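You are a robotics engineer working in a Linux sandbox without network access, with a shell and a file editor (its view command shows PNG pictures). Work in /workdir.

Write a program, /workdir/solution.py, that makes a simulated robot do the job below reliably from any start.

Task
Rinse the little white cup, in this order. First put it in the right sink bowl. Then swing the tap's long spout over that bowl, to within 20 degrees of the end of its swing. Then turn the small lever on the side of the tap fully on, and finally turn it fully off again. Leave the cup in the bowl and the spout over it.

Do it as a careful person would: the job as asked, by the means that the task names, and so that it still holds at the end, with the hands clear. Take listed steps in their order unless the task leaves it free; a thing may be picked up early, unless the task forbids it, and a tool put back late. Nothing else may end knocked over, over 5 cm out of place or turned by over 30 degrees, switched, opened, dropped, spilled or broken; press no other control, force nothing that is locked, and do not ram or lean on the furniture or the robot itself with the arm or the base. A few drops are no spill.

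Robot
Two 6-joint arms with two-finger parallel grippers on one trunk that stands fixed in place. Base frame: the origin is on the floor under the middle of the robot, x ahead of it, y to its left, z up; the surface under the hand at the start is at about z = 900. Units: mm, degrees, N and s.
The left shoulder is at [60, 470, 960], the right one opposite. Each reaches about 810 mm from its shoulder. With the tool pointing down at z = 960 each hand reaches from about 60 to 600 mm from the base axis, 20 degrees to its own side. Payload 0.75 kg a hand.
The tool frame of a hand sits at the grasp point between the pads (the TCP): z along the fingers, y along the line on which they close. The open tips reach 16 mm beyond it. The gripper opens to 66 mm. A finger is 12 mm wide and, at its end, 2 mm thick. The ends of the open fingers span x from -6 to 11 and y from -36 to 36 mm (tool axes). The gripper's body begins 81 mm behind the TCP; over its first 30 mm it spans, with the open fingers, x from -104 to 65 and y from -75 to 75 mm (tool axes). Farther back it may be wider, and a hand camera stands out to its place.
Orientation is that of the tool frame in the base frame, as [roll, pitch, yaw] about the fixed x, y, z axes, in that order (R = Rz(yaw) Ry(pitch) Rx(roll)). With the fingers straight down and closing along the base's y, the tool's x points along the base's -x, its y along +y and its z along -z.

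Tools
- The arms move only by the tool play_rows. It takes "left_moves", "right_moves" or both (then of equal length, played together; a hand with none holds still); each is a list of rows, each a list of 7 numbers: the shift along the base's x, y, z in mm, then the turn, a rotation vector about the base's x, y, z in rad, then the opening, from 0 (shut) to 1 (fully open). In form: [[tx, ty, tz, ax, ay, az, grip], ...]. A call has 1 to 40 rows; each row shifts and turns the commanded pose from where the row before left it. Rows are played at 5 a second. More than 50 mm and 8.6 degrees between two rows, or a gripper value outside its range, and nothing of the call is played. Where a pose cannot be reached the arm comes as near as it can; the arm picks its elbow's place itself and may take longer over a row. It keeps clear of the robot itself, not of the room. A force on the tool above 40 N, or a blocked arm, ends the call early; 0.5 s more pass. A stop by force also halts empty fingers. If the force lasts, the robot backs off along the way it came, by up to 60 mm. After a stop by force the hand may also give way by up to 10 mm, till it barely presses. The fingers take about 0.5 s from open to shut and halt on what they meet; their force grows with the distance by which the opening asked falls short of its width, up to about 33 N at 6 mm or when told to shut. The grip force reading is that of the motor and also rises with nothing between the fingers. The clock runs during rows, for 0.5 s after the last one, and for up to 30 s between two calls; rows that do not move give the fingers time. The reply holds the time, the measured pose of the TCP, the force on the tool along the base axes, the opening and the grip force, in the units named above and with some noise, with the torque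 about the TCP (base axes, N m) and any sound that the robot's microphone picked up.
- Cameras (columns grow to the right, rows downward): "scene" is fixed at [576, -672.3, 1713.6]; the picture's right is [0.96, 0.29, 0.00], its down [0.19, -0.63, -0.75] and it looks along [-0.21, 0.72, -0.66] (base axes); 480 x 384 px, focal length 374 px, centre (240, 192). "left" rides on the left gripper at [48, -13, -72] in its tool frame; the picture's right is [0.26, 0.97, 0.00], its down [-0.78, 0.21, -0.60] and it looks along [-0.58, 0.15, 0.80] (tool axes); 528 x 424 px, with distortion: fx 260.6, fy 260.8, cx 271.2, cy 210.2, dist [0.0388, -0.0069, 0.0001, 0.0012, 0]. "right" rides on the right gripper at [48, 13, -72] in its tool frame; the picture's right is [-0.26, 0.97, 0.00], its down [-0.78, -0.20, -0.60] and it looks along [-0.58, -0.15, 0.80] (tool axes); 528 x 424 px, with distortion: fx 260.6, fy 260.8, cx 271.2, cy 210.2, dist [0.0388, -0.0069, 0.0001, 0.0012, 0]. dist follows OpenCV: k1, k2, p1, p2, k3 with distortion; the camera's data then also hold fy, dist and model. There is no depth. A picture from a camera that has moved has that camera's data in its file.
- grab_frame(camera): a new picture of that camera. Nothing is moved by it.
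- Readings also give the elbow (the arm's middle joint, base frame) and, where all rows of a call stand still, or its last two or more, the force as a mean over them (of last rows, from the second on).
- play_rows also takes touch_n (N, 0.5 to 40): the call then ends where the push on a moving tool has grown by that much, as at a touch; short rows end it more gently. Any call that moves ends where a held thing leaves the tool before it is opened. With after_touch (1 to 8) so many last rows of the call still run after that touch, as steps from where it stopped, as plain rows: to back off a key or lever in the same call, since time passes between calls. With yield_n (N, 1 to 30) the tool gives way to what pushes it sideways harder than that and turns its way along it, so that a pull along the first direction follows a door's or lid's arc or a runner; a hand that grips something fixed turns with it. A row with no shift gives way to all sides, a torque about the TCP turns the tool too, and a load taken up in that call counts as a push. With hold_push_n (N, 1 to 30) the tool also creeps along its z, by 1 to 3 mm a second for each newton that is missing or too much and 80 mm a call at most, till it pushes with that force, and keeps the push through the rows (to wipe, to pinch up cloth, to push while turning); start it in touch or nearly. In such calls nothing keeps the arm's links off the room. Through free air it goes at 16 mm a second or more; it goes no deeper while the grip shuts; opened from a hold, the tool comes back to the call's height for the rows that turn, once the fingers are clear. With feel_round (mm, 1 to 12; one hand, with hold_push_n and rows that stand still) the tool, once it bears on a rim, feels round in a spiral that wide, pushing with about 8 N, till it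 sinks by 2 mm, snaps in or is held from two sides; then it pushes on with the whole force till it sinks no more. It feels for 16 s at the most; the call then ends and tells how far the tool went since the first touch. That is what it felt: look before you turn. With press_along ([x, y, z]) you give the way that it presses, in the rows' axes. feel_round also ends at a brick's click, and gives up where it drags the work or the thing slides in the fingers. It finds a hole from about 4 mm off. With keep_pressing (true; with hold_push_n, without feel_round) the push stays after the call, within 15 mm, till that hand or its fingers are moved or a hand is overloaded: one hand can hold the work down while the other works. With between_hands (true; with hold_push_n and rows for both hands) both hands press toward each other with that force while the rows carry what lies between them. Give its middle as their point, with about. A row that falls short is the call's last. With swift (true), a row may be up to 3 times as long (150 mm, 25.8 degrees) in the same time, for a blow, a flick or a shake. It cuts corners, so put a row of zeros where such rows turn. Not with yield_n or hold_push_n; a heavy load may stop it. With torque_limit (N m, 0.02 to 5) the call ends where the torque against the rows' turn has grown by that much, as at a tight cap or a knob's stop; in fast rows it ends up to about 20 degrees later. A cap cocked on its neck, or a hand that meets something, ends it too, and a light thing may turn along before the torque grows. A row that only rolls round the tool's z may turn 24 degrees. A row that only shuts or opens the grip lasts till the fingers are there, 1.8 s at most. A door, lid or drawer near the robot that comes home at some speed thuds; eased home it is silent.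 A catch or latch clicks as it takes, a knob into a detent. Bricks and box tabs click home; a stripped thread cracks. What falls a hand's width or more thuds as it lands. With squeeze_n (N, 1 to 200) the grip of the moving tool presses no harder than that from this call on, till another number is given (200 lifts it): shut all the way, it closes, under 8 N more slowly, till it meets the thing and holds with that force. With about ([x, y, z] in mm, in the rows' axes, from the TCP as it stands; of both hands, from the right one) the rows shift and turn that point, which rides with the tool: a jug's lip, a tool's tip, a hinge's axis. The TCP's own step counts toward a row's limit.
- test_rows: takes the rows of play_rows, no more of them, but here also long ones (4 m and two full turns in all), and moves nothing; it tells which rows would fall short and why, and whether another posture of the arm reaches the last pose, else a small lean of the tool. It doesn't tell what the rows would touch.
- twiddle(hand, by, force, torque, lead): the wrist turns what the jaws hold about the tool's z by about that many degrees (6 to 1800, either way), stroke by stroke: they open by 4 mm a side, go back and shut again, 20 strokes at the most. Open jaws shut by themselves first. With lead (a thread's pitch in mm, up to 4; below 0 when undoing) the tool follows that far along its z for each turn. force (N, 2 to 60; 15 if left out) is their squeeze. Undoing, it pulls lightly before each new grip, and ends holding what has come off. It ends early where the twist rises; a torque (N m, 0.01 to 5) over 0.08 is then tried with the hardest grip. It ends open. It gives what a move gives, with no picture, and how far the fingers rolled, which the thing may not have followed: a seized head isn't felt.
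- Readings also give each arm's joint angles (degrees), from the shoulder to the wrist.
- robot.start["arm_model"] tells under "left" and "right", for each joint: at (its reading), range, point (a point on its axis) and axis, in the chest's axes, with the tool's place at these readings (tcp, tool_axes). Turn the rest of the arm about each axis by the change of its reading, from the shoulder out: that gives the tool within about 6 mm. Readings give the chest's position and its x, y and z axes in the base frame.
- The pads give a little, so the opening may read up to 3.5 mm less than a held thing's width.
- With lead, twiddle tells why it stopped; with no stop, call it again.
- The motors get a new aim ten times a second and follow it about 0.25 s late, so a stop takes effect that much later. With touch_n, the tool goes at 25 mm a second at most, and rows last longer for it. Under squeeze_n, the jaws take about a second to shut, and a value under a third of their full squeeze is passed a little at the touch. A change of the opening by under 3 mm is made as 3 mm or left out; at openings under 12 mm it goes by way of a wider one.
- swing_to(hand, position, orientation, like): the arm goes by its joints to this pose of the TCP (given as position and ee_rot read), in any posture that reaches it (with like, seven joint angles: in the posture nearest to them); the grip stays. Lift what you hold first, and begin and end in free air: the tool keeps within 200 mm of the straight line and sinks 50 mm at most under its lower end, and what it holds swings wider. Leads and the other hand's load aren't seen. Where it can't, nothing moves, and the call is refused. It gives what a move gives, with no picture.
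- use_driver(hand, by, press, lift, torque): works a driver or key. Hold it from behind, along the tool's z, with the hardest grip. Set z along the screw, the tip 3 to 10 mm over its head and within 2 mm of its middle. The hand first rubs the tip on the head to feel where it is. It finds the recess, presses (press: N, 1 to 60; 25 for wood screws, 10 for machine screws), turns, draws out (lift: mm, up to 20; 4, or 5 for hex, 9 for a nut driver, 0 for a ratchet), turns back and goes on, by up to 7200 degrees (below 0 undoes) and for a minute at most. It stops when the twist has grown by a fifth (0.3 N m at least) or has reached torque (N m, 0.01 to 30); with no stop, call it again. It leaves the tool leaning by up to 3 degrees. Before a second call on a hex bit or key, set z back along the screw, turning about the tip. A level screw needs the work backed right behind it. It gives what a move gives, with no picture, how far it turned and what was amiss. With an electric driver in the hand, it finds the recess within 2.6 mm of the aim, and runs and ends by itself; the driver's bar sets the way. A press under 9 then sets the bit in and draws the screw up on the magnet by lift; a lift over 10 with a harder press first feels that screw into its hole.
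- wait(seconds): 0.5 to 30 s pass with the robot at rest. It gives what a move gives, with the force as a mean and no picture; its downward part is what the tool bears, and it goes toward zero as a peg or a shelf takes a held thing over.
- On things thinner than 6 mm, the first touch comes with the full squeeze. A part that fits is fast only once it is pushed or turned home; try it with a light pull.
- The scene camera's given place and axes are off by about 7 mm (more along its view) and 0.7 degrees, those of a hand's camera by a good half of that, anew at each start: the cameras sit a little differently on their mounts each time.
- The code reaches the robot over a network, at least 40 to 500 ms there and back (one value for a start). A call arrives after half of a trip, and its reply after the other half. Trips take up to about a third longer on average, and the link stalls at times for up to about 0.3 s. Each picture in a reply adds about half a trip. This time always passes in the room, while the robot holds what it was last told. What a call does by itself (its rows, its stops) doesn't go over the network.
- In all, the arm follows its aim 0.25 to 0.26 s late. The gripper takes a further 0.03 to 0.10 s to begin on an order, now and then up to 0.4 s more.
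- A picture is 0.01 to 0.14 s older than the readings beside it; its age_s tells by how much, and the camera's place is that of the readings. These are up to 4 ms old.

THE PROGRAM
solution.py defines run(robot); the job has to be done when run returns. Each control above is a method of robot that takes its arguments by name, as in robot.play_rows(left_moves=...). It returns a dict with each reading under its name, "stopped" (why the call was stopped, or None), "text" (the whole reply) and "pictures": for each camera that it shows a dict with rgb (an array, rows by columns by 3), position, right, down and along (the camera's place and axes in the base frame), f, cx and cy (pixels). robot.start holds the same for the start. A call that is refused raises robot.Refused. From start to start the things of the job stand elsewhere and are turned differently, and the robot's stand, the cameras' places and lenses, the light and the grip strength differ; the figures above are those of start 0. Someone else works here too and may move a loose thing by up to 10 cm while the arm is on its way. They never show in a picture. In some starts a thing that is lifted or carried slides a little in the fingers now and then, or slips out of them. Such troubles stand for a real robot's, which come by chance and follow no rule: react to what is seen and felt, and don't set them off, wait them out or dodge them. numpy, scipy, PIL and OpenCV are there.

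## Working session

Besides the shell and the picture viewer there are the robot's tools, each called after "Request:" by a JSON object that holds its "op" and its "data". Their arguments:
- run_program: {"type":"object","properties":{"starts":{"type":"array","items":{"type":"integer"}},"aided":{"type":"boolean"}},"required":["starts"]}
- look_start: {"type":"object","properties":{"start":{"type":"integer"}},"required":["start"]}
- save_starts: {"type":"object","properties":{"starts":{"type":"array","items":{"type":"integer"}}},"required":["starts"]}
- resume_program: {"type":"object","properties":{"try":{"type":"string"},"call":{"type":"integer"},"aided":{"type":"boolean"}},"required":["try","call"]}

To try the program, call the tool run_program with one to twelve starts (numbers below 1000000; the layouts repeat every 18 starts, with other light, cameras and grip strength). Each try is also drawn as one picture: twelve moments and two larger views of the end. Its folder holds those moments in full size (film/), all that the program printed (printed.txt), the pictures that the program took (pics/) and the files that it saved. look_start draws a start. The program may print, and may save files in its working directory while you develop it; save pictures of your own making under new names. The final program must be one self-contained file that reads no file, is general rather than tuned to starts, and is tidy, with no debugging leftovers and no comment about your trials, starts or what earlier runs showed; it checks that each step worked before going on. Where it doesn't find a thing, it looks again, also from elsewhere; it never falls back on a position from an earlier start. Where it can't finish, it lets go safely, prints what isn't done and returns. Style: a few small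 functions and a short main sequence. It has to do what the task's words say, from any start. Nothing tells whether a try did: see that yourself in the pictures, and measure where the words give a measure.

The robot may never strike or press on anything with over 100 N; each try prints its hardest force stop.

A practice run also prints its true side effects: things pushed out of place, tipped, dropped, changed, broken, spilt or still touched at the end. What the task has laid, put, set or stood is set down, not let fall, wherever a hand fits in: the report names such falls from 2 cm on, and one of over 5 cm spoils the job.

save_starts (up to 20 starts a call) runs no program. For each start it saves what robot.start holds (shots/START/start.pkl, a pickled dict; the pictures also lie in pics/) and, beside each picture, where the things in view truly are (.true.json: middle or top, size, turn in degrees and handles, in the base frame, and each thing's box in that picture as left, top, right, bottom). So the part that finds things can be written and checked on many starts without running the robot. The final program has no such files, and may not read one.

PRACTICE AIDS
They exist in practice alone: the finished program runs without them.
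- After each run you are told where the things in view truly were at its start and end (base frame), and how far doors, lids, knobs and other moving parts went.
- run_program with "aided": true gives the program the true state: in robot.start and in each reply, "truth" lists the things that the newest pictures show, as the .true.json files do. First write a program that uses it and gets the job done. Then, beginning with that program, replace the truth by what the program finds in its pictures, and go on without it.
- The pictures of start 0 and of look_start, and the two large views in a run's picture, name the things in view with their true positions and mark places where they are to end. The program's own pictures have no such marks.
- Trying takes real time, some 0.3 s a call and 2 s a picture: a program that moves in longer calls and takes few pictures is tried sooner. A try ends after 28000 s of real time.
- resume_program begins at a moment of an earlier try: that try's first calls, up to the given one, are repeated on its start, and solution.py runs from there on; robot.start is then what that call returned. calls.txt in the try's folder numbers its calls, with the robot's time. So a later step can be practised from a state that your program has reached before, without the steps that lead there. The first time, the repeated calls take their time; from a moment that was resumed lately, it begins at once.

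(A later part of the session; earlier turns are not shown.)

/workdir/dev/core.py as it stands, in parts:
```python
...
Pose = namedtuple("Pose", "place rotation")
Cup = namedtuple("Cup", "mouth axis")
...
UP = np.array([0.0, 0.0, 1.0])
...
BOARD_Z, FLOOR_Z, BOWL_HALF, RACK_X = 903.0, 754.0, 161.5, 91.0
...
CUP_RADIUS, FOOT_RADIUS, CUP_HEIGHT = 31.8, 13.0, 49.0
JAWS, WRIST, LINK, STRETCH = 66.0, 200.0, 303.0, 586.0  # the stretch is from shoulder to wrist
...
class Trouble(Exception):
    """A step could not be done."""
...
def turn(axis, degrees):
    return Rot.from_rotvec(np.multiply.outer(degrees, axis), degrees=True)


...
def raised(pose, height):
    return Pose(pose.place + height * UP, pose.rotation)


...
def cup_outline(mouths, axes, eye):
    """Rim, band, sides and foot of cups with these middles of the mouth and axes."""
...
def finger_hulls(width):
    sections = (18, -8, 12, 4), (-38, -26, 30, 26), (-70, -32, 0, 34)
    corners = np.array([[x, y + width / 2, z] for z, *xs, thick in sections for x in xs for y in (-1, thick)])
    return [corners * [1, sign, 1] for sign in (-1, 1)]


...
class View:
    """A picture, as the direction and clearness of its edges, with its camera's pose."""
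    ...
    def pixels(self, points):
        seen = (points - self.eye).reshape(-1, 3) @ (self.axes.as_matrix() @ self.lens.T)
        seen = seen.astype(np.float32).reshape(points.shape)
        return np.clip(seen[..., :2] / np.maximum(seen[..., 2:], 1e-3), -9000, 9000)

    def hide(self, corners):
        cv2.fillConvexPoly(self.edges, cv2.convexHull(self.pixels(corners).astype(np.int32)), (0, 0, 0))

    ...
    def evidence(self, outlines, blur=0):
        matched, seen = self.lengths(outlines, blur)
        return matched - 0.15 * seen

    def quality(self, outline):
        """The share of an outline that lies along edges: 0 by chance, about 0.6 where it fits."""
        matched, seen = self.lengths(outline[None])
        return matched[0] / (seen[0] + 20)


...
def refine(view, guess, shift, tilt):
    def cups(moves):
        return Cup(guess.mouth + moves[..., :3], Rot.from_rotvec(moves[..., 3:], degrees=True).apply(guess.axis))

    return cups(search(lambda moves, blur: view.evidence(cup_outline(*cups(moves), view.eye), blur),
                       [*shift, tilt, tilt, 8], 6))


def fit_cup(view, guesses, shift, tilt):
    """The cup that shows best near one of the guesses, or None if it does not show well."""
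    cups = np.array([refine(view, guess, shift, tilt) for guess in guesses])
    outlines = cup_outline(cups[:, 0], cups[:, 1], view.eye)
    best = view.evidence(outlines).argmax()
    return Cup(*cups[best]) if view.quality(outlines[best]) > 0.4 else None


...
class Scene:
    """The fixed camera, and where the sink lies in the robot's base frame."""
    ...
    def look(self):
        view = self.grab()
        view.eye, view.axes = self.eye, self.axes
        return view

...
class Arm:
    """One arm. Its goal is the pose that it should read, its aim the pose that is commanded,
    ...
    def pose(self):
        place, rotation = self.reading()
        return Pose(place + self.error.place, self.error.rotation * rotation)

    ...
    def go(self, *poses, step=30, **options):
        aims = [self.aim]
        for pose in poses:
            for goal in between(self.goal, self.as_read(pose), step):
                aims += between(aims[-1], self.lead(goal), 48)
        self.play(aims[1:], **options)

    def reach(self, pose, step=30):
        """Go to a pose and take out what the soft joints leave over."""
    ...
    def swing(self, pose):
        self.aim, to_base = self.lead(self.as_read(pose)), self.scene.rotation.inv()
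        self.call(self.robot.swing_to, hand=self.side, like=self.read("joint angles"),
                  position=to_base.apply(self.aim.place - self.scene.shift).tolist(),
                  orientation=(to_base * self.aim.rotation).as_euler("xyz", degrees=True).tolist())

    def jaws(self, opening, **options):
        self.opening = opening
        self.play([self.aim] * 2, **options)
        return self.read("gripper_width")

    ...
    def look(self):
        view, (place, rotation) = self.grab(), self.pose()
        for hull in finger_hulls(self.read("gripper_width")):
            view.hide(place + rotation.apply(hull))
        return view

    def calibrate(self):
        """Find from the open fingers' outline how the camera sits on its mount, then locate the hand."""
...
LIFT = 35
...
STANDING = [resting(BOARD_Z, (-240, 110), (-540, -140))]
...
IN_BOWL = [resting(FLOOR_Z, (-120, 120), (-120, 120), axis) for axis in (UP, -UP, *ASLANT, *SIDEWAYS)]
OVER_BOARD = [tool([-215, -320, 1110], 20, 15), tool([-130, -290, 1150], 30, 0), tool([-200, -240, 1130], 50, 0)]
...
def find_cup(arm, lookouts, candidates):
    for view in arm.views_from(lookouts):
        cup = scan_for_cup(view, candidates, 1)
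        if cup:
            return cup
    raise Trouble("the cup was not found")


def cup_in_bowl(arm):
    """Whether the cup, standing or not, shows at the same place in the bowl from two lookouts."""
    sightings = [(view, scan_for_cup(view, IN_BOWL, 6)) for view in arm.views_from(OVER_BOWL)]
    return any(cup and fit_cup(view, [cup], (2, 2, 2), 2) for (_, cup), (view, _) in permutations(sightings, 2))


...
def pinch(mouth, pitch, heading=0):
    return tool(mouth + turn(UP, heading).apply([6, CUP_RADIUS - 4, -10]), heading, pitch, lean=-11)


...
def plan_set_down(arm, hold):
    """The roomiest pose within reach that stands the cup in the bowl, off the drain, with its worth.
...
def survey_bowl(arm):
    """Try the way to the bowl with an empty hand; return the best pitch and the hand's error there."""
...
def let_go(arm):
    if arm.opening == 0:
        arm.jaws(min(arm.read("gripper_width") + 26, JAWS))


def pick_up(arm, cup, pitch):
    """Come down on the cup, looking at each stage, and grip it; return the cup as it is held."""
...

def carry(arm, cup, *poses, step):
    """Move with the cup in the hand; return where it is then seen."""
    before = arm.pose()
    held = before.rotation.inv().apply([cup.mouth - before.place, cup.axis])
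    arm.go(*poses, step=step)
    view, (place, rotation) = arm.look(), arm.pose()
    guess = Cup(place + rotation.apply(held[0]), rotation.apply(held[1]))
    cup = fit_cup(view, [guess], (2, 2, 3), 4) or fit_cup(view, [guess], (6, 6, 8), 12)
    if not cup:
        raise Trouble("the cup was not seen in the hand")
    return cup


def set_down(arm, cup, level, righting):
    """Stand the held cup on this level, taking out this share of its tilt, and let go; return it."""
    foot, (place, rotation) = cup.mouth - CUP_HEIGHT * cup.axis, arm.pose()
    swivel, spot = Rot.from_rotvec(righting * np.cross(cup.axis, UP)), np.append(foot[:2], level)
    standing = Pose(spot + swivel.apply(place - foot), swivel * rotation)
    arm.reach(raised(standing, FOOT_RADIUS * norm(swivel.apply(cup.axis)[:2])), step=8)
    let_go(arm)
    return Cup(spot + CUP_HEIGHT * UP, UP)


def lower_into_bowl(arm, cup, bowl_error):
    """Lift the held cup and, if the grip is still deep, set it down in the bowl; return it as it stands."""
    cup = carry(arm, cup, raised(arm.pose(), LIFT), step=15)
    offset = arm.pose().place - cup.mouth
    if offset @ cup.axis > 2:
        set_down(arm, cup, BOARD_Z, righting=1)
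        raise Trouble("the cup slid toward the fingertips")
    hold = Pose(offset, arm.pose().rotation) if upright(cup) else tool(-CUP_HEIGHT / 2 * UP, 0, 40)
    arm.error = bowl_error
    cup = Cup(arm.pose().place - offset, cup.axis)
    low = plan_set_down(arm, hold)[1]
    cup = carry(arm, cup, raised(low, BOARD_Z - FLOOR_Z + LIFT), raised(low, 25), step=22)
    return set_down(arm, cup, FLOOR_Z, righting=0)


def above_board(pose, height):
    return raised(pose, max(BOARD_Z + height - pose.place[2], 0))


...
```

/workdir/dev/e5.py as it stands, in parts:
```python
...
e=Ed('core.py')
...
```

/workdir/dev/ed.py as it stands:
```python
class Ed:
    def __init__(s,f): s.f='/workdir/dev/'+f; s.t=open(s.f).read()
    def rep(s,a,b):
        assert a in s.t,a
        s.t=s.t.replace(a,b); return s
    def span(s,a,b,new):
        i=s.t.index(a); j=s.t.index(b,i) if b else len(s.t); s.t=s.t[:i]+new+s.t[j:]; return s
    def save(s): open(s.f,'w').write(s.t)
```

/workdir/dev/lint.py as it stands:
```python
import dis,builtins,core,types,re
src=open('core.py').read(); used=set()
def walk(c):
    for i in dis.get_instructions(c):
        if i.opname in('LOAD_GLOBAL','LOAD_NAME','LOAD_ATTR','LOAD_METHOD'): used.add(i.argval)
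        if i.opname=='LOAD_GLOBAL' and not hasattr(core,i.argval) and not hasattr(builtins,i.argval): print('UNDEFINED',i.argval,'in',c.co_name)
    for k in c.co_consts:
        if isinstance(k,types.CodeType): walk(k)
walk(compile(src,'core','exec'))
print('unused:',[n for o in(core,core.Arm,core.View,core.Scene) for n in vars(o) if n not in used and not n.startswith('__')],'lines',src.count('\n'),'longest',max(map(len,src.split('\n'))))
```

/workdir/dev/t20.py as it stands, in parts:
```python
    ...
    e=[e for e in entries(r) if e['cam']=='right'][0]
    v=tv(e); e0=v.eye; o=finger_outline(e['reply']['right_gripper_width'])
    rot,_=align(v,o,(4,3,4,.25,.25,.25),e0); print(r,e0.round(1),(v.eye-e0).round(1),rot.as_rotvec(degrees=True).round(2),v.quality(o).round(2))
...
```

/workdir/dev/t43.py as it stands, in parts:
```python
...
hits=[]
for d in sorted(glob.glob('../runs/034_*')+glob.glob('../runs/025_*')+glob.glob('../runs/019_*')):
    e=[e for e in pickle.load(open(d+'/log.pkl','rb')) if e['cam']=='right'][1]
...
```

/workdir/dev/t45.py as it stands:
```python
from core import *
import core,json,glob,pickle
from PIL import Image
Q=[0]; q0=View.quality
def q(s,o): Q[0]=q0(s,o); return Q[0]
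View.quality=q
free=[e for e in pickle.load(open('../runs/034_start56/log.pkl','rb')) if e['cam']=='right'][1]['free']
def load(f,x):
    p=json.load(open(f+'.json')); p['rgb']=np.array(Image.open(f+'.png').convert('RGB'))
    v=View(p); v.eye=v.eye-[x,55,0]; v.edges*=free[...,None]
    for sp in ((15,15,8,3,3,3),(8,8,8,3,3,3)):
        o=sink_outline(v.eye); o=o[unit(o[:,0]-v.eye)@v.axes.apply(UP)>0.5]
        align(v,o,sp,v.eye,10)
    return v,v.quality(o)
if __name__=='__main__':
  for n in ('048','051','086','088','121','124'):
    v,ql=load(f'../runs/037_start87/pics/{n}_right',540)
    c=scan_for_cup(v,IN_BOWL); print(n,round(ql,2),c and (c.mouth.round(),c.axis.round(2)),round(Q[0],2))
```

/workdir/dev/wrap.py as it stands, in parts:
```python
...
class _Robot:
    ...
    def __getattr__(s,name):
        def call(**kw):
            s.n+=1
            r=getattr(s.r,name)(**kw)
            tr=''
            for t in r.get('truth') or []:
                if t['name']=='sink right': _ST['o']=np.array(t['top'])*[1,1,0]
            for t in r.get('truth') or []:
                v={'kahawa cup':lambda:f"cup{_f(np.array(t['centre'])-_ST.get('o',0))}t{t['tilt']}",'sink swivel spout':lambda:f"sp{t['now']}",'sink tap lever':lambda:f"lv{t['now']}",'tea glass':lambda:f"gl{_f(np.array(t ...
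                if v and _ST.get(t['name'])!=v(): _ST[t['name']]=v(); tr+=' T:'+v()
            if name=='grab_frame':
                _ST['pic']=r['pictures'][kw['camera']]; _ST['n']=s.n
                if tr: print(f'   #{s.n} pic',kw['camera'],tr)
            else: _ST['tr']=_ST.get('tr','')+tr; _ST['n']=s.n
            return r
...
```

```bash
cd /workdir/dev && ./p 38 87 | tail -17; ./p 38 75 | tail -15
```

```text
 #13 r t20 [-20 -288 978] e[-1 1 -3] s472 F6 w40 g0 J[-33 55 48] 
 #14 r t21 [-18 -289 980] e[-1 1 -4] s473 F7 w40 g0 J[-33 55 48] 
cup #15 ([-18 -319 952] [0.05 -0.02 1.]) q 0.55 held [19 -24 28][-0.59 -0.21 -0.78]
 #16 r t24 [-14 -291 941] e[-2 0 0] s462 F7 w40 g0 J[-36 50 53] 
cup #17 ([-17 -320 949] [0.05 -0.02 1.]) q 0.56 held [1 -30 -3][-0.6 -0.21 -0.78]
 #18 r t26 [-14 -292 940] e[-2 -1 -2] s462 F11 w7 g22 J[-36 50 52] T:cup[-19 -307 928]t4
cup #19 ([-16 -315 949] [0.01 0.03 1.]) q 0.60 held [-1 -24 -5][-0.57 -0.17 -0.8]
 #20 r t28 [-14 -293 967] e[0 -1 -8] s474 F10 w6 g22 J[-33 55 48] T:cup[-19 -308 955]t3
cup #21 ([-16 -316 976] [0.01 0.01 1.]) q 0.65 held [0 -24 -5][-0.55 -0.2 -0.81]
 #22 r t34 [-2 -26 819] e[-2 1 0] s578 F28 w2 g22 J[-11 42 0] T:cup[25 -41 780]t5
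cup #23 NONE near [14 -43 828] q 0.38 
cup #23 ([25 -42 804] [0.06 0.07 1.]) q 0.49 held [7 -27 20][-0.61 -0.21 -0.76]
 #24 r t36 [-1 -26 820] e[1 0 1] s579 F31 w2 g22 J[-11 42 0] T:cup[25 -40 780]t5
 #25 r t39 [-1 -24 821] e[1 2 2] s579 F13 w28 g0 J[-11 42 0] T:cup[23 -39 778]t0
 #26 r t40 [0 -23 851] e[1 1 -8] s584 F8 w28 g0 J[-10 47 -1] 
cup #27 ([23 -42 802] [0.02 0.01 1.]) q 0.58 
 #28 r t43 [-25 -51 1017] e[1 1 -6] s589 F9 w28 g0 J[-8 66 -5] 
 #17 r t32 [-95 -189 948] e[-2 0 0] s457 F7 w40 g0 J[-40 65 74] 
cup #18 ([-101 -216 958] [-0.01 -0.03 1.]) q 0.58 held [3 -28 -7][-0.55 -0.23 -0.81]
 #19 r t35 [-94 -189 947] e[-2 0 -1] s456 F11 w6 g21 J[-40 65 74] T:cup[-99 -218 928]t2
cup #20 ([-99 -211 958] [-0.02 0.01 1.]) q 0.63 held [0 -24 -8][-0.55 -0.18 -0.82]
 #21 r t38 [-95 -189 975] e[-1 0 -7] s467 F10 w6 g22 J[-38 69 70] T:cup[-100 -218 956]t2
cup #22 ([-99 -211 986] [-0.01 0. 1.]) q 0.67 held [0 -24 -7][-0.54 -0.2 -0.82]
 #23 r t44 [15 -11 813] e[-2 -3 -5] s571 F27 w6 g22 J[-13 40 3] T:cup[31 -30 800]t1
 #24 pic right T:cup[31 -30 801]t1
cup #24 ([32 -27 822] [0.03 -0. 1.]) q 0.63 held [0 -24 -5][-0.55 -0.23 -0.8]
 #25 r t47 [13 -13 791] e[-2 -2 -3] s568 F14 w6 g22 J[-14 38 3] T:cup[29 -32 779]t1
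 #26 r t49 [14 -12 791] e[-2 -2 -5] s571 F29 w6 g22 J[-13 39 3] T:cup[31 -31 779]t1
 #27 r t52 [14 -11 791] e[-2 -2 -5] s571 F8 w32 g0 J[-13 39 3] T:cup[31 -30 778]t0
 #28 r t53 [14 -13 822] e[0 -2 -8] s573 F8 w32 g0 J[-12 43 2] 
cup #29 ([33 -26 800] [-0. 0.01 1.]) q 0.50 held [13 -18 22][-0.53 -0.19 -0.83]
 #30 r t58 [-4 -38 1017] e[1 -1 -6] s586 F9 w32 g0 J[-9 67 -3] 
```

```bash
cd /workdir/dev && cat > t48.py <<'EOF'
from t45 import *
import time
np.set_printoptions(suppress=True,precision=2,linewidth=200)
def view_of(e):
    v=View(e['pic']); v.eye,v.axes=e['eye'],e['axes']; v.edges*=e['free'][...,None]; return v
def cases(d):
    L=[e for e in pickle.load(open(d+'/log.pkl','rb')) if e['cam']=='right' and e['reply']['right_gripper_width']<15]
    for a,b in zip(L,L[1:]):
        f=[x for x in a['fits'] if x[0]=='cup'][-1]; p,R=a['pose']; held=R.inv().apply([f[1]-p,f[2]]); p,R=b['pose']
        yield d[8:],view_of(b),Cup(p+R.apply(held[0]),R.apply(held[1])),p,R,b['reply']['right_gripper_width'],b['truth'].get('kahawa cup')
def report(name,v,g,p,R,w,truth):
    out=[]
    for f in (lambda:fit_cup(v,[g],(2,2,3),4) or fit_cup(v,[g],(6,6,8),12), lambda:fit_cup(v,[Cup(g.mouth+s*R.apply(UP),g.axis) for s in (0,8,16,24)],(3,3,4),7)):
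        c=f(); out.append((round((p-c.mouth)@c.axis),round(np.degrees(np.arccos(c.axis[2]))),round(float(Q[0]),2)) if c else (None,round(float(Q[0]),2)))
    print(name,'w',w,truth,*out)
for d in ['../runs/038_start87','../runs/017_start31','../runs/038_start75']+sorted(glob.glob('../runs/034_*'))+sorted(glob.glob('../runs/025_*')):
    for c in cases(d): report(*c)
name,v,g,p,R,w,t=next(cases('../runs/038_start87'))
pic=json.load(open('../runs/037_start87/pics/025_right.json')); pic['rgb']=np.array(Image.open('../runs/037_start87/pics/025_right.png').convert('RGB'))
u=View(pic); u.eye,u.axes=v.eye,v.axes
for h in finger_hulls(2): u.hide(p+R.apply(h))
report('037 lift',u,g,p,R,2,None)
EOF
python t48.py
```

```text
038_start87 w 6.2 cup[ -19 -308  955]t3 (-9, 1, 0.65) (-9, 1, 0.65)
038_start87 w 1.9 cup[ 25 -41 780]t5 (15, 5, 0.49) (15, 5, 0.49)
017_start31 w 5.3 None (-10, 9, 0.6) (-11, 10, 0.61)
017_start31 w 2.3 None (-5, 18, 0.59) (-4, 18, 0.59)
038_start75 w 6.1 cup[-100 -218  956]t2 (-11, 1, 0.67) (-11, 1, 0.67)
038_start75 w 6.1 cup[ 31 -30 801]t1 (-10, 2, 0.63) (-9, 2, 0.64)
034_start103 w 7.3 None (-8, 1, 0.66) (-8, 1, 0.66)
034_start103 w 7.3 None (-9, 1, 0.57) (-9, 8, 0.59)
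034_start54 w 6.2 None (-9, 1, 0.63) (-9, 1, 0.63)
034_start54 w 5.9 None (-9, 2, 0.59) (-8, 2, 0.6)
034_start56 w 5.4 None (-10, 2, 0.6) (-10, 2, 0.6)
034_start56 w 4.9 None (-10, 0, 0.61) (-10, 0, 0.61)
034_start57 w 5.3 None (-10, 0, 0.64) (-10, 0, 0.64)
034_start57 w 5.0 None (-9, 1, 0.57) (-9, 1, 0.57)
034_start58 w 5.4 None (-9, 3, 0.62) (-9, 3, 0.62)
034_start58 w 4.9 None (-9, 2, 0.62) (-9, 2, 0.62)
034_start59 w 6.2 None (-10, 4, 0.61) (-10, 4, 0.61)
034_start59 w 6.2 None (-9, 4, 0.61) (-6, 2, 0.62)
034_start60 w 6.5 None (-10, 5, 0.63) (-10, 5, 0.63)
034_start60 w 5.2 None (-8, 6, 0.58) (-7, 6, 0.58)
034_start61 w 6.2 None (-10, 2, 0.61) (-10, 2, 0.62)
034_start61 w 6.2 None (-9, 3, 0.58) (-7, 4, 0.6)
025_start48 w 5.4 None (-9, 3, 0.64) (-9, 3, 0.64)
025_start48 w 5.4 None (-9, 3, 0.64) (-9, 3, 0.64)
025_start50 w 5.7 None (-8, 3, 0.62) (-8, 3, 0.62)
025_start50 w 5.3 None (-9, 3, 0.57) (-9, 3, 0.57)
025_start51 w 6.0 None (-9, 1, 0.66) (-9, 1, 0.66)
025_start51 w 5.8 None (-8, 1, 0.56) (-8, 1, 0.56)
025_start52 w 6.4 None (-9, 5, 0.63) (-9, 5, 0.63)
025_start52 w 6.3 None (-9, 5, 0.61) (-9, 5, 0.61)
025_start53 w 6.5 None (-11, 6, 0.66) (-11, 6, 0.66)
025_start53 w 6.3 None (-11, 7, 0.56) (-11, 7, 0.56)
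025_start55 w 5.3 None (-10, 4, 0.6) (-10, 4, 0.6)
025_start55 w 3.6 None (-11, 10, 0.56) (-11, 10, 0.56)
025_start85 w 7.4 None (-11, 3, 0.65) (-11, 3, 0.65)
025_start85 w 7.4 None (-11, 2, 0.6) (-11, 2, 0.6)
037 lift w 2 None (-6, 5, 0.43) (10, 4, 0.65)
```

```bash
cd /workdir/dev && python - <<'EOF'
from ed import Ed
e = Ed('core.py')
e.span('def carry(', 'def lower_into_bowl', '''def carry(arm, cup, *poses, step):
    """Move with the cup in the hand, where it may slide; return where it is then seen."""
    before = arm.pose()
    mouth, axis = before.rotation.inv().apply([cup.mouth - before.place, cup.axis])
    arm.go(*poses, step=step)
    place, rotation = arm.pose()
    guesses = [Cup(place + rotation.apply(mouth + slide * UP), rotation.apply(axis)) for slide in (0, 8, 16, 24)]
    cup = fit_cup(arm.look(), guesses, (3, 3, 4), 7)
    if not cup:
        raise Trouble("the cup was not seen in the hand")
    return cup


def set_down(arm, cup, level):
    """Bring the held cup down on this level and let go; return it as it then stands."""
    foot = cup.mouth - CUP_HEIGHT * cup.axis
    arm.reach(raised(arm.pose(), level - foot[2] + FOOT_RADIUS * norm(cup.axis[:2])), step=8)
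    let_go(arm)
    return Cup(np.append(foot[:2], level + CUP_HEIGHT), UP)


''')
e.rep(', righting=1)', ')').rep(', righting=0)', ')')
e.save()
EOF
python lint.py
cat > dropped.py <<'EOF'

def _run(robot):
    scene=Scene(robot); arm=Arm(robot,'right',scene)
    arm.swing(OVER_BOARD[0]); arm.calibrate(); print('RESULT EMPTY',bool(cup_in_bowl(arm)))
    survey_bowl(arm)
    cup=pick_up(arm,find_cup(arm,OVER_BOARD,STANDING),30)
    cup=carry(arm,cup,raised(arm.pose(),LIFT),step=15); set_down(arm,cup,BOARD_Z); arm.go(above_board(arm.pose(),120),step=20); print('RESULT PUT BACK')
    arm.swing(OVER_BOARD[0]); arm.jaws(JAWS); arm.calibrate(); cup=pick_up(arm,find_cup(arm,OVER_BOARD,STANDING),30)
    h=int(robot.start['pictures']['scene']['rgb'].astype(int).sum())%70
    arm.go(raised(arm.pose(),35)); low=plan_set_down(arm,pinch(np.zeros(3),30))[1]
    arm.go(Pose(low.place+[0,-h,184],low.rotation)); arm.go(Pose(low.place+[0,-h,170],turn([0,1,0],h-35)*low.rotation)); arm.jaws(30); arm.go(raised(arm.pose(),70)); print('DROP',h)
    arm.swing(OVER_BOARD[0]); arm.jaws(JAWS); arm.calibrate(); print('RESULT FULL',bool(cup_in_bowl(arm)))
EOF
cat core.py wrap.py dropped.py > ../solution.py
```

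```text
unused: ['run'] lines 747 longest 119
```

Request:
{"op": "run_program", "data": {"starts": [49,67,41,46,56,87], "aided": true}}

```text
start 49: the program ran to its end; ended at 109 s after 60 calls; force stops 0; side effects: kahawa cup was dropped, not set down; kahawa cup was let fall 16 cm into its place; picture: runs/039_start49/film.png
truly, at the start (base frame, mm): kahawa cup middle [488.0, -137.0, 927.0], turned -125.0 degrees; sink right top [540.0, 105.0, 754.0], turned -90.0 degrees; sink swivel spout middle [680.0, 291.0, 1136.0], turned to -10.0 degrees (shut -50.0, open 50.0); sink tap lever middle [745.0, 231.0, 969.0], turned to 0.0 degrees (shut 0.0, open 50.0); microwave door middle [429.0, -545.0, 1021.0], turned to 0.0 degrees (shut 0.0, open 100.0); microwave power middle [281.0, -671.0, 1040.0], turned to 100.0 degrees (shut 0.0, open 100.0); microwave timer middle [281.0, -671.0, 965.0], turned to 0.0 degrees (shut 0.0, open 180.0); microwave middle [507.0, -673.0, 1017.0], turned -134.0 degrees; tea glass middle [577.0, -230.0, 943.0], turned -90.0 degrees; sandwich maker plug middle [290.0, 833.0, 921.0], turned 142.0 degrees
truly, at the end (base frame, mm): kahawa cup middle [524.0, 43.0, 777.0], turned 83.0 degrees; sink right top [540.0, 105.0, 754.0], turned -90.0 degrees; sink swivel spout middle [680.0, 291.0, 1136.0], turned to -10.0 degrees (shut -50.0, open 50.0); sink tap lever middle [745.0, 231.0, 969.0], turned to 0.0 degrees (shut 0.0, open 50.0); tea glass middle [577.0, -230.0, 943.0], turned -90.0 degrees; dish rack middle [736.0, -240.0, 1054.0], turned -90.0 degrees; sandwich maker plug middle [290.0, 833.0, 921.0], turned 142.0 degrees; white plate middle [738.0, -189.0, 1168.0], turned 0.0 degrees
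truly, parts that move: sink swivel spout turns from -50 (shut) to 50 (open) degrees: -10 at the start, -10 to -10 on the way, -10 at the end; sink tap lever turns from 0 (shut) to 50 (open) degrees: 0 at the start, 0 to 0 on the way, 0 at the end; microwave door turns from 0 (shut) to 100 (open) degrees: 0 at the start, 0 to 0 on the way, 0 at the end; microwave power turns from 0 (shut) to 100 (open) degrees: 100 at the start, 100 to 100 on the way, 100 at the end; microwave timer turns from 0 (shut) to 180 (open) degrees: 0 at the start, 0 to 0 on the way, 0 at the end

start 67: the program ran to its end; ended at 102 s after 64 calls; force stops 0; side effects: kahawa cup was dropped, not set down; kahawa cup was let fall 14 cm into its place; picture: runs/039_start67/film.png
truly, at the start (base frame, mm): kahawa cup middle [488.0, -137.0, 927.0], turned -125.0 degrees; sink right top [540.0, 105.0, 754.0], turned -90.0 degrees; sink swivel spout middle [680.0, 291.0, 1136.0], turned to -10.0 degrees (shut -50.0, open 50.0); sink tap lever middle [745.0, 231.0, 969.0], turned to 0.0 degrees (shut 0.0, open 50.0); microwave door middle [429.0, -545.0, 1021.0], turned to 0.0 degrees (shut 0.0, open 100.0); microwave power middle [281.0, -671.0, 1040.0], turned to 100.0 degrees (shut 0.0, open 100.0); microwave timer middle [281.0, -671.0, 965.0], turned to 0.0 degrees (shut 0.0, open 180.0); microwave middle [507.0, -673.0, 1017.0], turned -134.0 degrees; tea glass middle [577.0, -230.0, 943.0], turned -90.0 degrees; sandwich maker plug middle [290.0, 833.0, 921.0], turned 142.0 degrees
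truly, at the end (base frame, mm): kahawa cup middle [458.0, 153.0, 777.0], turned -28.0 degrees; sink right top [540.0, 105.0, 754.0], turned -90.0 degrees; sink swivel spout middle [680.0, 291.0, 1136.0], turned to -10.0 degrees (shut -50.0, open 50.0); sink tap lever middle [745.0, 231.0, 969.0], turned to 0.0 degrees (shut 0.0, open 50.0); tea glass middle [577.0, -230.0, 943.0], turned -90.0 degrees; dish rack middle [736.0, -240.0, 1054.0], turned -90.0 degrees; sandwich maker plug middle [290.0, 833.0, 921.0], turned 142.0 degrees; white plate middle [738.0, -189.0, 1168.0], turned 0.0 degrees
truly, parts that move: sink swivel spout turns from -50 (shut) to 50 (open) degrees: -10 at the start, -10 to -10 on the way, -10 at the end; sink tap lever turns from 0 (shut) to 50 (open) degrees: 0 at the start, 0 to 0 on the way, 0 at the end; microwave door turns from 0 (shut) to 100 (open) degrees: 0 at the start, 0 to 0 on the way, 0 at the end; microwave power turns from 0 (shut) to 100 (open) degrees: 100 at the start, 100 to 100 on the way, 100 at the end; microwave timer turns from 0 (shut) to 180 (open) degrees: 0 at the start, 0 to 0 on the way, 0 at the end

start 41: the program ran to its end; ended at 39 s after 18 calls; force stops 0; side effects: none; picture: runs/039_start41/film.png
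truly, at the start (base frame, mm): kahawa cup middle [451.0, -182.0, 927.0], turned -49.0 degrees; sink right top [540.0, 55.0, 754.0], turned -90.0 degrees; sink swivel spout middle [680.0, 241.0, 1136.0], turned to -10.0 degrees (shut -50.0, open 50.0); sink tap lever middle [745.0, 181.0, 969.0], turned to 0.0 degrees (shut 0.0, open 50.0); microwave door middle [429.0, -595.0, 1021.0], turned to 0.0 degrees (shut 0.0, open 100.0); tea glass middle [390.0, -407.0, 943.0], turned -90.0 degrees; microwave timer middle [281.0, -721.0, 965.0], turned to 0.0 degrees (shut 0.0, open 180.0); microwave middle [507.0, -723.0, 1017.0], turned -134.0 degrees; sandwich maker plug middle [290.0, 783.0, 921.0], turned 142.0 degrees; flask stopper middle [578.0, 815.0, 1142.0], turned -30.0 degrees; white plate middle [738.0, -375.0, 1168.0], turned 0.0 degrees
truly, at the end (base frame, mm): kahawa cup middle [426.0, -257.0, 927.0], turned -46.0 degrees; sink right top [540.0, 55.0, 754.0], turned -90.0 degrees; sink swivel spout middle [680.0, 241.0, 1136.0], turned to -10.0 degrees (shut -50.0, open 50.0); sink tap lever middle [745.0, 181.0, 969.0], turned to 0.0 degrees (shut 0.0, open 50.0); dish rack middle [736.0, -290.0, 1054.0], turned -90.0 degrees; white plate middle [738.0, -239.0, 1168.0], turned 0.0 degrees; white plate middle [738.0, -273.0, 1168.0], turned 0.0 degrees; white plate middle [738.0, -307.0, 1168.0], turned 0.0 degrees; sandwich maker plug middle [290.0, 783.0, 921.0], turned 142.0 degrees; white plate middle [738.0, -341.0, 1168.0], turned 0.0 degrees; white plate middle [738.0, -375.0, 1168.0], turned 0.0 degrees; flask stopper middle [578.0, 815.0, 1142.0], turned -30.0 degrees
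truly, parts that move: sink swivel spout turns from -50 (shut) to 50 (open) degrees: -10 at the start, -10 to -10 on the way, -10 at the end; sink tap lever turns from 0 (shut) to 50 (open) degrees: 0 at the start, 0 to 0 on the way, 0 at the end; microwave door turns from 0 (shut) to 100 (open) degrees: 0 at the start, 0 to 0 on the way, 0 at the end; microwave timer turns from 0 (shut) to 180 (open) degrees: 0 at the start, 0 to 0 on the way, 0 at the end

start 46: the program ran to its end; ended at 110 s after 57 calls; force stops 0; side effects: kahawa cup was dropped, not set down; kahawa cup was let fall 15 cm into its place; picture: runs/039_start46/film.png
truly, at the start (base frame, mm): kahawa cup middle [431.0, -211.0, 927.0], turned -75.0 degrees; sink right top [490.0, 55.0, 754.0], turned -90.0 degrees; sink swivel spout middle [630.0, 241.0, 1136.0], turned to -10.0 degrees (shut -50.0, open 50.0); sink tap lever middle [695.0, 181.0, 969.0], turned to 0.0 degrees (shut 0.0, open 50.0); microwave door middle [379.0, -595.0, 1021.0], turned to 0.0 degrees (shut 0.0, open 100.0); tea glass middle [340.0, -351.0, 943.0], turned -90.0 degrees; microwave timer middle [231.0, -721.0, 965.0], turned to 0.0 degrees (shut 0.0, open 180.0); microwave middle [457.0, -723.0, 1017.0], turned -134.0 degrees; sandwich maker plug middle [240.0, 783.0, 921.0], turned 142.0 degrees; white plate middle [688.0, -375.0, 1168.0], turned 0.0 degrees; white plate middle [688.0, -341.0, 1168.0], turned 0.0 degrees; flask stopper middle [528.0, 815.0, 1142.0], turned -30.0 degrees; white plate middle [688.0, -307.0, 1168.0], turned 0.0 degrees; white plate middle [688.0, -273.0, 1168.0], turned 0.0 degrees; dish rack middle [686.0, -290.0, 1054.0], turned -90.0 degrees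; vacuum flask middle [543.0, 806.0, 1011.0], turned -30.0 degrees
truly, at the end (base frame, mm): kahawa cup middle [411.0, 4.0, 778.0], turned -170.0 degrees; sink right top [490.0, 55.0, 754.0], turned -90.0 degrees; sink swivel spout middle [630.0, 241.0, 1136.0], turned to -10.0 degrees (shut -50.0, open 50.0); sink tap lever middle [695.0, 181.0, 969.0], turned to 0.0 degrees (shut 0.0, open 50.0); tea glass middle [340.0, -351.0, 943.0], turned -90.0 degrees; sandwich maker plug middle [240.0, 783.0, 921.0], turned 142.0 degrees; flask stopper middle [528.0, 815.0, 1142.0], turned -30.0 degrees; dish rack middle [686.0, -290.0, 1054.0], turned -90.0 degrees; white plate middle [688.0, -239.0, 1168.0], turned 0.0 degrees; vacuum flask middle [543.0, 806.0, 1011.0], turned -30.0 degrees
truly, parts that move: sink swivel spout turns from -50 (shut) to 50 (open) degrees: -10 at the start, -10 to -10 on the way, -10 at the end; sink tap lever turns from 0 (shut) to 50 (open) degrees: 0 at the start, 0 to 0 on the way, 0 at the end; microwave door turns from 0 (shut) to 100 (open) degrees: 0 at the start, 0 to 0 on the way, 0 at the end; microwave timer turns from 0 (shut) to 180 (open) degrees: 0 at the start, 0 to 0 on the way, 0 at the end

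start 56: the program ran to its end; ended at 39 s after 19 calls; force stops 0; side effects: none; picture: runs/039_start56/film.png
truly, at the start (base frame, mm): kahawa cup middle [419.0, -175.0, 927.0], turned 7.0 degrees; sink right top [490.0, 55.0, 754.0], turned -90.0 degrees; sink swivel spout middle [630.0, 241.0, 1136.0], turned to -10.0 degrees (shut -50.0, open 50.0); sink tap lever middle [695.0, 181.0, 969.0], turned to 0.0 degrees (shut 0.0, open 50.0); microwave door middle [379.0, -595.0, 1021.0], turned to 0.0 degrees (shut 0.0, open 100.0); microwave timer middle [231.0, -721.0, 965.0], turned to 0.0 degrees (shut 0.0, open 180.0); microwave middle [457.0, -723.0, 1017.0], turned -134.0 degrees; tea glass middle [516.0, -280.0, 943.0], turned -90.0 degrees; sandwich maker plug middle [240.0, 783.0, 921.0], turned 142.0 degrees; white plate middle [688.0, -375.0, 1168.0], turned 0.0 degrees; white plate middle [688.0, -341.0, 1168.0], turned 0.0 degrees; flask stopper middle [528.0, 815.0, 1142.0], turned -30.0 degrees; white plate middle [688.0, -307.0, 1168.0], turned 0.0 degrees; white plate middle [688.0, -273.0, 1168.0], turned 0.0 degrees; dish rack middle [686.0, -290.0, 1054.0], turned -90.0 degrees; vacuum flask middle [543.0, 806.0, 1011.0], turned -30.0 degrees
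truly, at the end (base frame, mm): kahawa cup middle [347.0, -182.0, 927.0], turned 5.0 degrees; sink right top [490.0, 55.0, 754.0], turned -90.0 degrees; sink swivel spout middle [630.0, 241.0, 1136.0], turned to -10.0 degrees (shut -50.0, open 50.0); sink tap lever middle [695.0, 181.0, 969.0], turned to 0.0 degrees (shut 0.0, open 50.0); tea glass middle [516.0, -280.0, 943.0], turned -90.0 degrees; dish rack middle [686.0, -290.0, 1054.0], turned -90.0 degrees; white plate middle [688.0, -239.0, 1168.0], turned 0.0 degrees; white plate middle [688.0, -273.0, 1168.0], turned 0.0 degrees; white plate middle [688.0, -307.0, 1168.0], turned 0.0 degrees; white plate middle [688.0, -341.0, 1168.0], turned 0.0 degrees; sandwich maker plug middle [240.0, 783.0, 921.0], turned 142.0 degrees; white plate middle [688.0, -375.0, 1168.0], turned 0.0 degrees; flask stopper middle [528.0, 815.0, 1142.0], turned -30.0 degrees; vacuum flask middle [543.0, 806.0, 1011.0], turned -30.0 degrees
truly, parts that move: sink swivel spout turns from -50 (shut) to 50 (open) degrees: -10 at the start, -10 to -10 on the way, -10 at the end; sink tap lever turns from 0 (shut) to 50 (open) degrees: 0 at the start, 0 to 0 on the way, 0 at the end; microwave door turns from 0 (shut) to 100 (open) degrees: 0 at the start, 0 to 0 on the way, 0 at the end; microwave timer turns from 0 (shut) to 180 (open) degrees: 0 at the start, 0 to 0 on the way, 0 at the end

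start 87: the program ran to its end; ended at 97 s after 58 calls; force stops 0; side effects: kahawa cup was dropped, not set down; kahawa cup was let fall 16 cm into its place; picture: runs/039_start87/film.png
truly, at the start (base frame, mm): kahawa cup middle [521.0, -256.0, 927.0], turned -71.0 degrees; sink right top [540.0, 55.0, 754.0], turned -90.0 degrees; sink swivel spout middle [680.0, 241.0, 1136.0], turned to -10.0 degrees (shut -50.0, open 50.0); sink tap lever middle [745.0, 181.0, 969.0], turned to 0.0 degrees (shut 0.0, open 50.0); microwave door middle [429.0, -595.0, 1021.0], turned to 0.0 degrees (shut 0.0, open 100.0); tea glass middle [390.0, -344.0, 943.0], turned -90.0 degrees; microwave power middle [281.0, -721.0, 1040.0], turned to 100.0 degrees (shut 0.0, open 100.0); microwave timer middle [281.0, -721.0, 965.0], turned to 0.0 degrees (shut 0.0, open 180.0); microwave middle [507.0, -723.0, 1017.0], turned -134.0 degrees; sandwich maker plug middle [290.0, 783.0, 921.0], turned 142.0 degrees; white plate middle [738.0, -375.0, 1168.0], turned 0.0 degrees
truly, at the end (base frame, mm): kahawa cup middle [604.0, 9.0, 778.0], turned -104.0 degrees; sink right top [540.0, 55.0, 754.0], turned -90.0 degrees; sink swivel spout middle [680.0, 241.0, 1136.0], turned to -10.0 degrees (shut -50.0, open 50.0); sink tap lever middle [745.0, 181.0, 969.0], turned to 0.0 degrees (shut 0.0, open 50.0); tea glass middle [390.0, -344.0, 943.0], turned -90.0 degrees; sandwich maker plug middle [290.0, 783.0, 921.0], turned 142.0 degrees; dish rack middle [736.0, -290.0, 1054.0], turned -90.0 degrees; white plate middle [738.0, -239.0, 1168.0], turned 0.0 degrees
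truly, parts that move: sink swivel spout turns from -50 (shut) to 50 (open) degrees: -10 at the start, -10 to -10 on the way, -10 at the end; sink tap lever turns from 0 (shut) to 50 (open) degrees: 0 at the start, 0 to 0 on the way, 0 at the end; microwave door turns from 0 (shut) to 100 (open) degrees: 0 at the start, 0 to 0 on the way, 0 at the end; microwave power turns from 0 (shut) to 100 (open) degrees: 100 at the start, 100 to 100 on the way, 100 at the end; microwave timer turns from 0 (shut) to 180 (open) degrees: 0 at the start, 0 to 0 on the way, 0 at the end
```

```bash
cd /workdir/dev && for s in 49 67 41 46 56 87; do echo "=== $s"; ./p 39 $s > /tmp/o; sed -n '1,/RESULT EMPTY/p' /tmp/o | grep -E "^cup|RESULT|elsewhere|FAILED" | sed -E 's/near \[.*\] //' | tr '\n' ';'; echo; grep -B4 "PUT BACK" /tmp/o | grep -o "T:cup.*" | tr '\n' ' '; grep "Trouble:" /tmp/o; echo; sed -n '/^DROP/,$p' /tmp/o | grep -E "^cup|RESULT|elsewhere|FAILED" | tr '\n' ';'; grep -o "T:cup[^T]*" /tmp/o | tail -1; done
```

```text
=== 49
cup #6 ([-49 -57 799] [0.4 0.28 0.87]) q 0.41 ;cup #8 ([-50 -56 799] [0.28 0.37 0.89]) q 0.41 ;cup #10 NONE q 0.38 ;cup #8 ([-49 -57 799] [0.34 0.33 0.88]) q 0.41 ;RESULT EMPTY True;
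T:cup[-52 -239 928]t4 T:cup[-51 -239 928]t4 T:cup[-55 -241 929]t8 T:cup[-53 -241 927]t0 
cup #56 NONE near [-40 -80 803] q 0.39 ;cup #58 NONE near [-44 -80 803] q 0.38 ;cup #60 NONE near [-40 -72 803] q 0.38 ;RESULT FULL False;T:cup[-16 -62 777]t76
=== 67
cup #6 ([-47 -57 799] [0.38 0.3 0.87]) q 0.43 ;cup #8 ([-50 -57 799] [0.27 0.36 0.89]) q 0.42 ;cup #10 ([-64 -52 803] [0.03 0.22 0.98]) q 0.42 ;cup #8 ([-47 -57 798] [0.36 0.31 0.88]) q 0.42 ;RESULT EMPTY True;
T:cup[-49 -239 928]t1 T:cup[-49 -238 928]t2 T:cup[-51 -238 929]t4 T:cup[-52 -237 927]t0 
cup #60 ([-46 -57 798] [0.38 0.27 0.88]) q 0.42 ;cup #62 ([-49 -57 799] [0.31 0.34 0.89]) q 0.42 ;cup #64 NONE near [-64 -50 799] q 0.38 ;cup #62 ([-47 -58 798] [0.35 0.29 0.89]) q 0.42 ;RESULT FULL True;T:cup[-82 48 777]t76
=== 41
cup #6 NONE q 0.35 ;cup #8 NONE q 0.33 ;cup #10 NONE q 0.37 ;RESULT EMPTY False;
<run_path>.Trouble: the cup was no longer where it had been seen

T:cup[-114 -312 927]t0
=== 46
cup #6 NONE q 0.39 ;cup #8 NONE q 0.37 ;cup #10 NONE q 0.35 ;RESULT EMPTY False;
T:cup[-60 -266 928]t2 T:cup[-60 -266 927]t0 
cup #53 ([-79 -49 755] [-0.02 0.01 -1.]) q 0.56 ;cup #55 ([-79 -49 756] [0.02 0.04 -1.]) q 0.60 ;cup #57 ([-78 -51 756] [0.04 0.01 -1.]) q 0.54 ;cup #55 ([-79 -50 757] [0.01 0.03 -1.]) q 0.61 ;RESULT FULL True;T:cup[-79 -51 778]t180
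=== 56
cup #6 ([-55 14 785] [0.08 -0.94 0.33]) q 0.41 ;cup #8 ([-51 -60 799] [-0.16 0.32 0.93]) q 0.42 ;cup #10 NONE q 0.35 ;cup #8 NONE q 0.35 ;cup #10 NONE q 0.24 ;cup #6 NONE q 0.38 ;cup #10 NONE q 0.32 ;RESULT EMPTY False;
<run_path>.Trouble: the cup was no longer where it had been seen

T:cup[-143 -237 927]t0
=== 87
cup #6 NONE q 0.35 ;cup #8 NONE q 0.34 ;cup #10 NONE q 0.37 ;RESULT EMPTY False;
T:cup[-20 -308 928]t2 T:cup[-20 -309 927]t0 
cup #54 ([66 -45 755] [0.04 0. -1.]) q 0.57 ;cup #56 ([67 -46 755] [0.04 -0. -1.]) q 0.59 ;cup #58 ([65 -47 755] [0.02 -0.02 -1.]) q 0.54 ;cup #56 ([66 -46 756] [0.04 0. -1.]) q 0.59 ;RESULT FULL True;T:cup[64 -46 778]t180
```

```bash
cd /workdir/dev && python - <<'EOF'
from core import *
import pickle
from PIL import Image
rows=[]
for s,ns in ((49,(8,58,60)),(67,(8,62,64))):
    L={e['n']:e for e in pickle.load(open(f'../runs/039_start{s}/log.pkl','rb'))}
    row=[]
    for n in ns:
        e=L[n]; p=e['pic']; v=View(p); v.eye,v.axes=e['eye'],e['axes']
        im=cv2.undistort(np.asarray(p['rgb'],np.uint8),v.lens,np.array(p['dist'],float))
        f=[x for x in e['fits'] if x[0]=='cup'][0]
        for a,b in v.pixels(cup_outline(f[1][None],f[2][None],v.eye)[0]).round().astype(int)[::2]: cv2.circle(im,tuple(map(int,a)),0,(255,0,0),1)
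        row.append(cv2.resize(im[:300,100:440],None,fx=1.4,fy=1.4,interpolation=cv2.INTER_CUBIC))
    rows.append(np.hstack(row))
Image.fromarray(np.vstack(rows)).save('a.png')
EOF
```

```text
(no output)
```

View /workdir/dev/a.png

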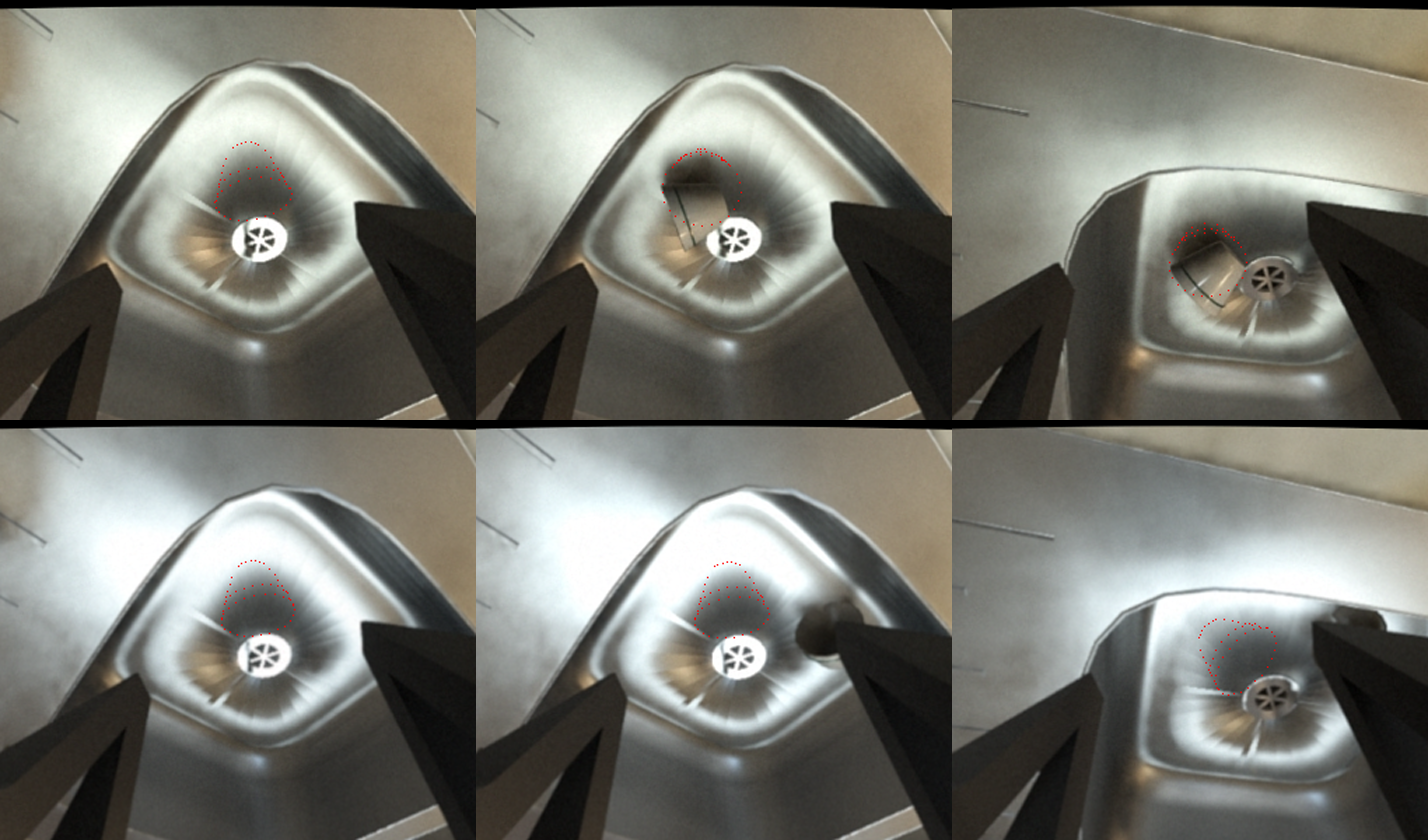

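```bash
cd /workdir/dev && cat > t49.py <<'EOF'
from t45 import *
import copy,re,sys
from multiprocessing import Pool
cv2.setNumThreads(1)
def view_of(e):
    v=View(e['pic']); v.eye,v.axes=e['eye'],e['axes']; v.edges*=e['free'][...,None]; return v
C=[]
for s,t in ((49,(-16,-62)),(67,(-82,48)),(41,None),(46,(-79,-51)),(56,None),(87,(64,-46))):
    L=pickle.load(open(f'../runs/039_start{s}/log.pkl','rb'))
    C+=[(f'{s}e',view_of(e),None) for e in L if e['n'] in (6,8,10)]
    if t: C+=[(f'{s}f',view_of(e),t) for e in L[-3:]]
C+=[('87aslant',load(f'../runs/037_start87/pics/{n}_right',540)[0],(18,-18)) for n in ('051','048')]
C+=[('75up',load(f'../runs/036_start75/pics/{n}_right',490)[0],(46,-24)) for n in ('054','084')]
def one(a):
    i,sig=a; name,v,t=C[i]; v=copy.deepcopy(v)
    v.edges[...,:2]-=cv2.GaussianBlur(v.edges,(0,0),sig)[...,:2]*v.edges[...,2:]
    gs=[]
    for mouths,axes in IN_BOWL:
        r=v.evidence(cup_outline(mouths,axes,v.eye),1.2); gs.append((r.max(),Cup(mouths[r.argmax()],axes[0])))
    cs=np.array([refine(v,c,(3,3,1.5),6) for _,c in sorted(gs,key=itemgetter(0))[-4:]]); o=cup_outline(cs[:,0],cs[:,1],v.eye); b=v.evidence(o).argmax()
    mid=cs[b,0]-24.5*cs[b,1]
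    return name,round(float(v.quality(o[b])),2),None if t is None else round(norm(mid[:2]-t))
if __name__=='__main__':
  with Pool(2) as P:
    for sig in (3,5,8):
        R=P.map(one,[(i,sig) for i in range(len(C))])
        print(sig,'empty',sorted(r[1] for r in R if r[2] is None)); print('   full',[r for r in R if r[2] is not None])
EOF
time python t49.py
```

```text
Still running in the background as job /tmp/bash_jobs.1000/94cce0278a74 (pid 10501).
```

```bash
top -bn1 | head -12 | tail -6; cat /tmp/bash_jobs.1000/94cce0278a74/stdout; kill -- -$(cat /tmp/bash_jobs.1000/94cce0278a74/pid); cd /workdir/dev && sed -i 's/  with Pool(2) as P:/  if 1:/; s/R=P.map(one,\[(i,sig) for i in range(len(C))\])/R=[one((i,sig)) for i in range(len(C))]/; s/for sig in (3,5,8)/for sig in map(float,sys.argv[1:])/' t49.py && export OMP_NUM_THREADS=1 OPENBLAS_NUM_THREADS=1 && (timeout 500 python t49.py 3 > /tmp/s3 & timeout 500 python t49.py 6 > /tmp/s6; wait); cat /tmp/s3 /tmp/s6
```

```text
  PID USER      PR  NI    VIRT    RES    SHR S  %CPU  %MEM     TIME+ COMMAND
10508 agent     20   0  660704 241024  17596 R 108.1   5.9   9:56.29 python3.13
10507 agent     20   0  699076 270860  17596 R  88.5   6.6   9:03.09 python3.13
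    1 root      10 -10   66036  13784   9960 S   0.0   0.3   2:08.92 process_a+
    2 root      20   0       0      0      0 S   0.0   0.0   0:00.01 kthreadd
    3 root      20   0       0      0      0 S   0.0   0.0   0:00.00 pool_work+
3.0 empty [0.0, 0.05, 0.08, 0.08, 0.09, 0.1, 0.14, 0.15, 0.16, 0.17, 0.17, 0.17, 0.18, 0.18, 0.2, 0.22, 0.25, 0.29]
   full [('49f', 0.18, 165), ('49f', 0.11, 158), ('49f', 0.24, 122), ('67f', 0.22, 1), ('67f', 0.23, 20), ('67f', 0.21, 36), ('46f', 0.26, 2), ('46f', 0.21, 1), ('46f', 0.22, 3), ('87f', 0.3, 2), ('87f', 0.25, 2), ('87f', 0.24, 1), ('87aslant', 0.24, 3), ('87aslant', 0.32, 154), ('75up', 0.19, 3), ('75up', 0.17, 176)]
6.0 empty [0.18, 0.18, 0.19, 0.2, 0.2, 0.2, 0.21, 0.22, 0.23, 0.23, 0.25, 0.25, 0.25, 0.25, 0.27, 0.28, 0.28, 0.3]
   full [('49f', 0.22, 24), ('49f', 0.23, 60), ('49f', 0.32, 3), ('67f', 0.34, 1), ('67f', 0.36, 20), ('67f', 0.24, 37), ('46f', 0.42, 2), ('46f', 0.36, 1), ('46f', 0.34, 1), ('87f', 0.44, 2), ('87f', 0.39, 2), ('87f', 0.38, 0), ('87aslant', 0.36, 3), ('87aslant', 0.37, 2), ('75up', 0.31, 3), ('75up', 0.27, 2)]
```

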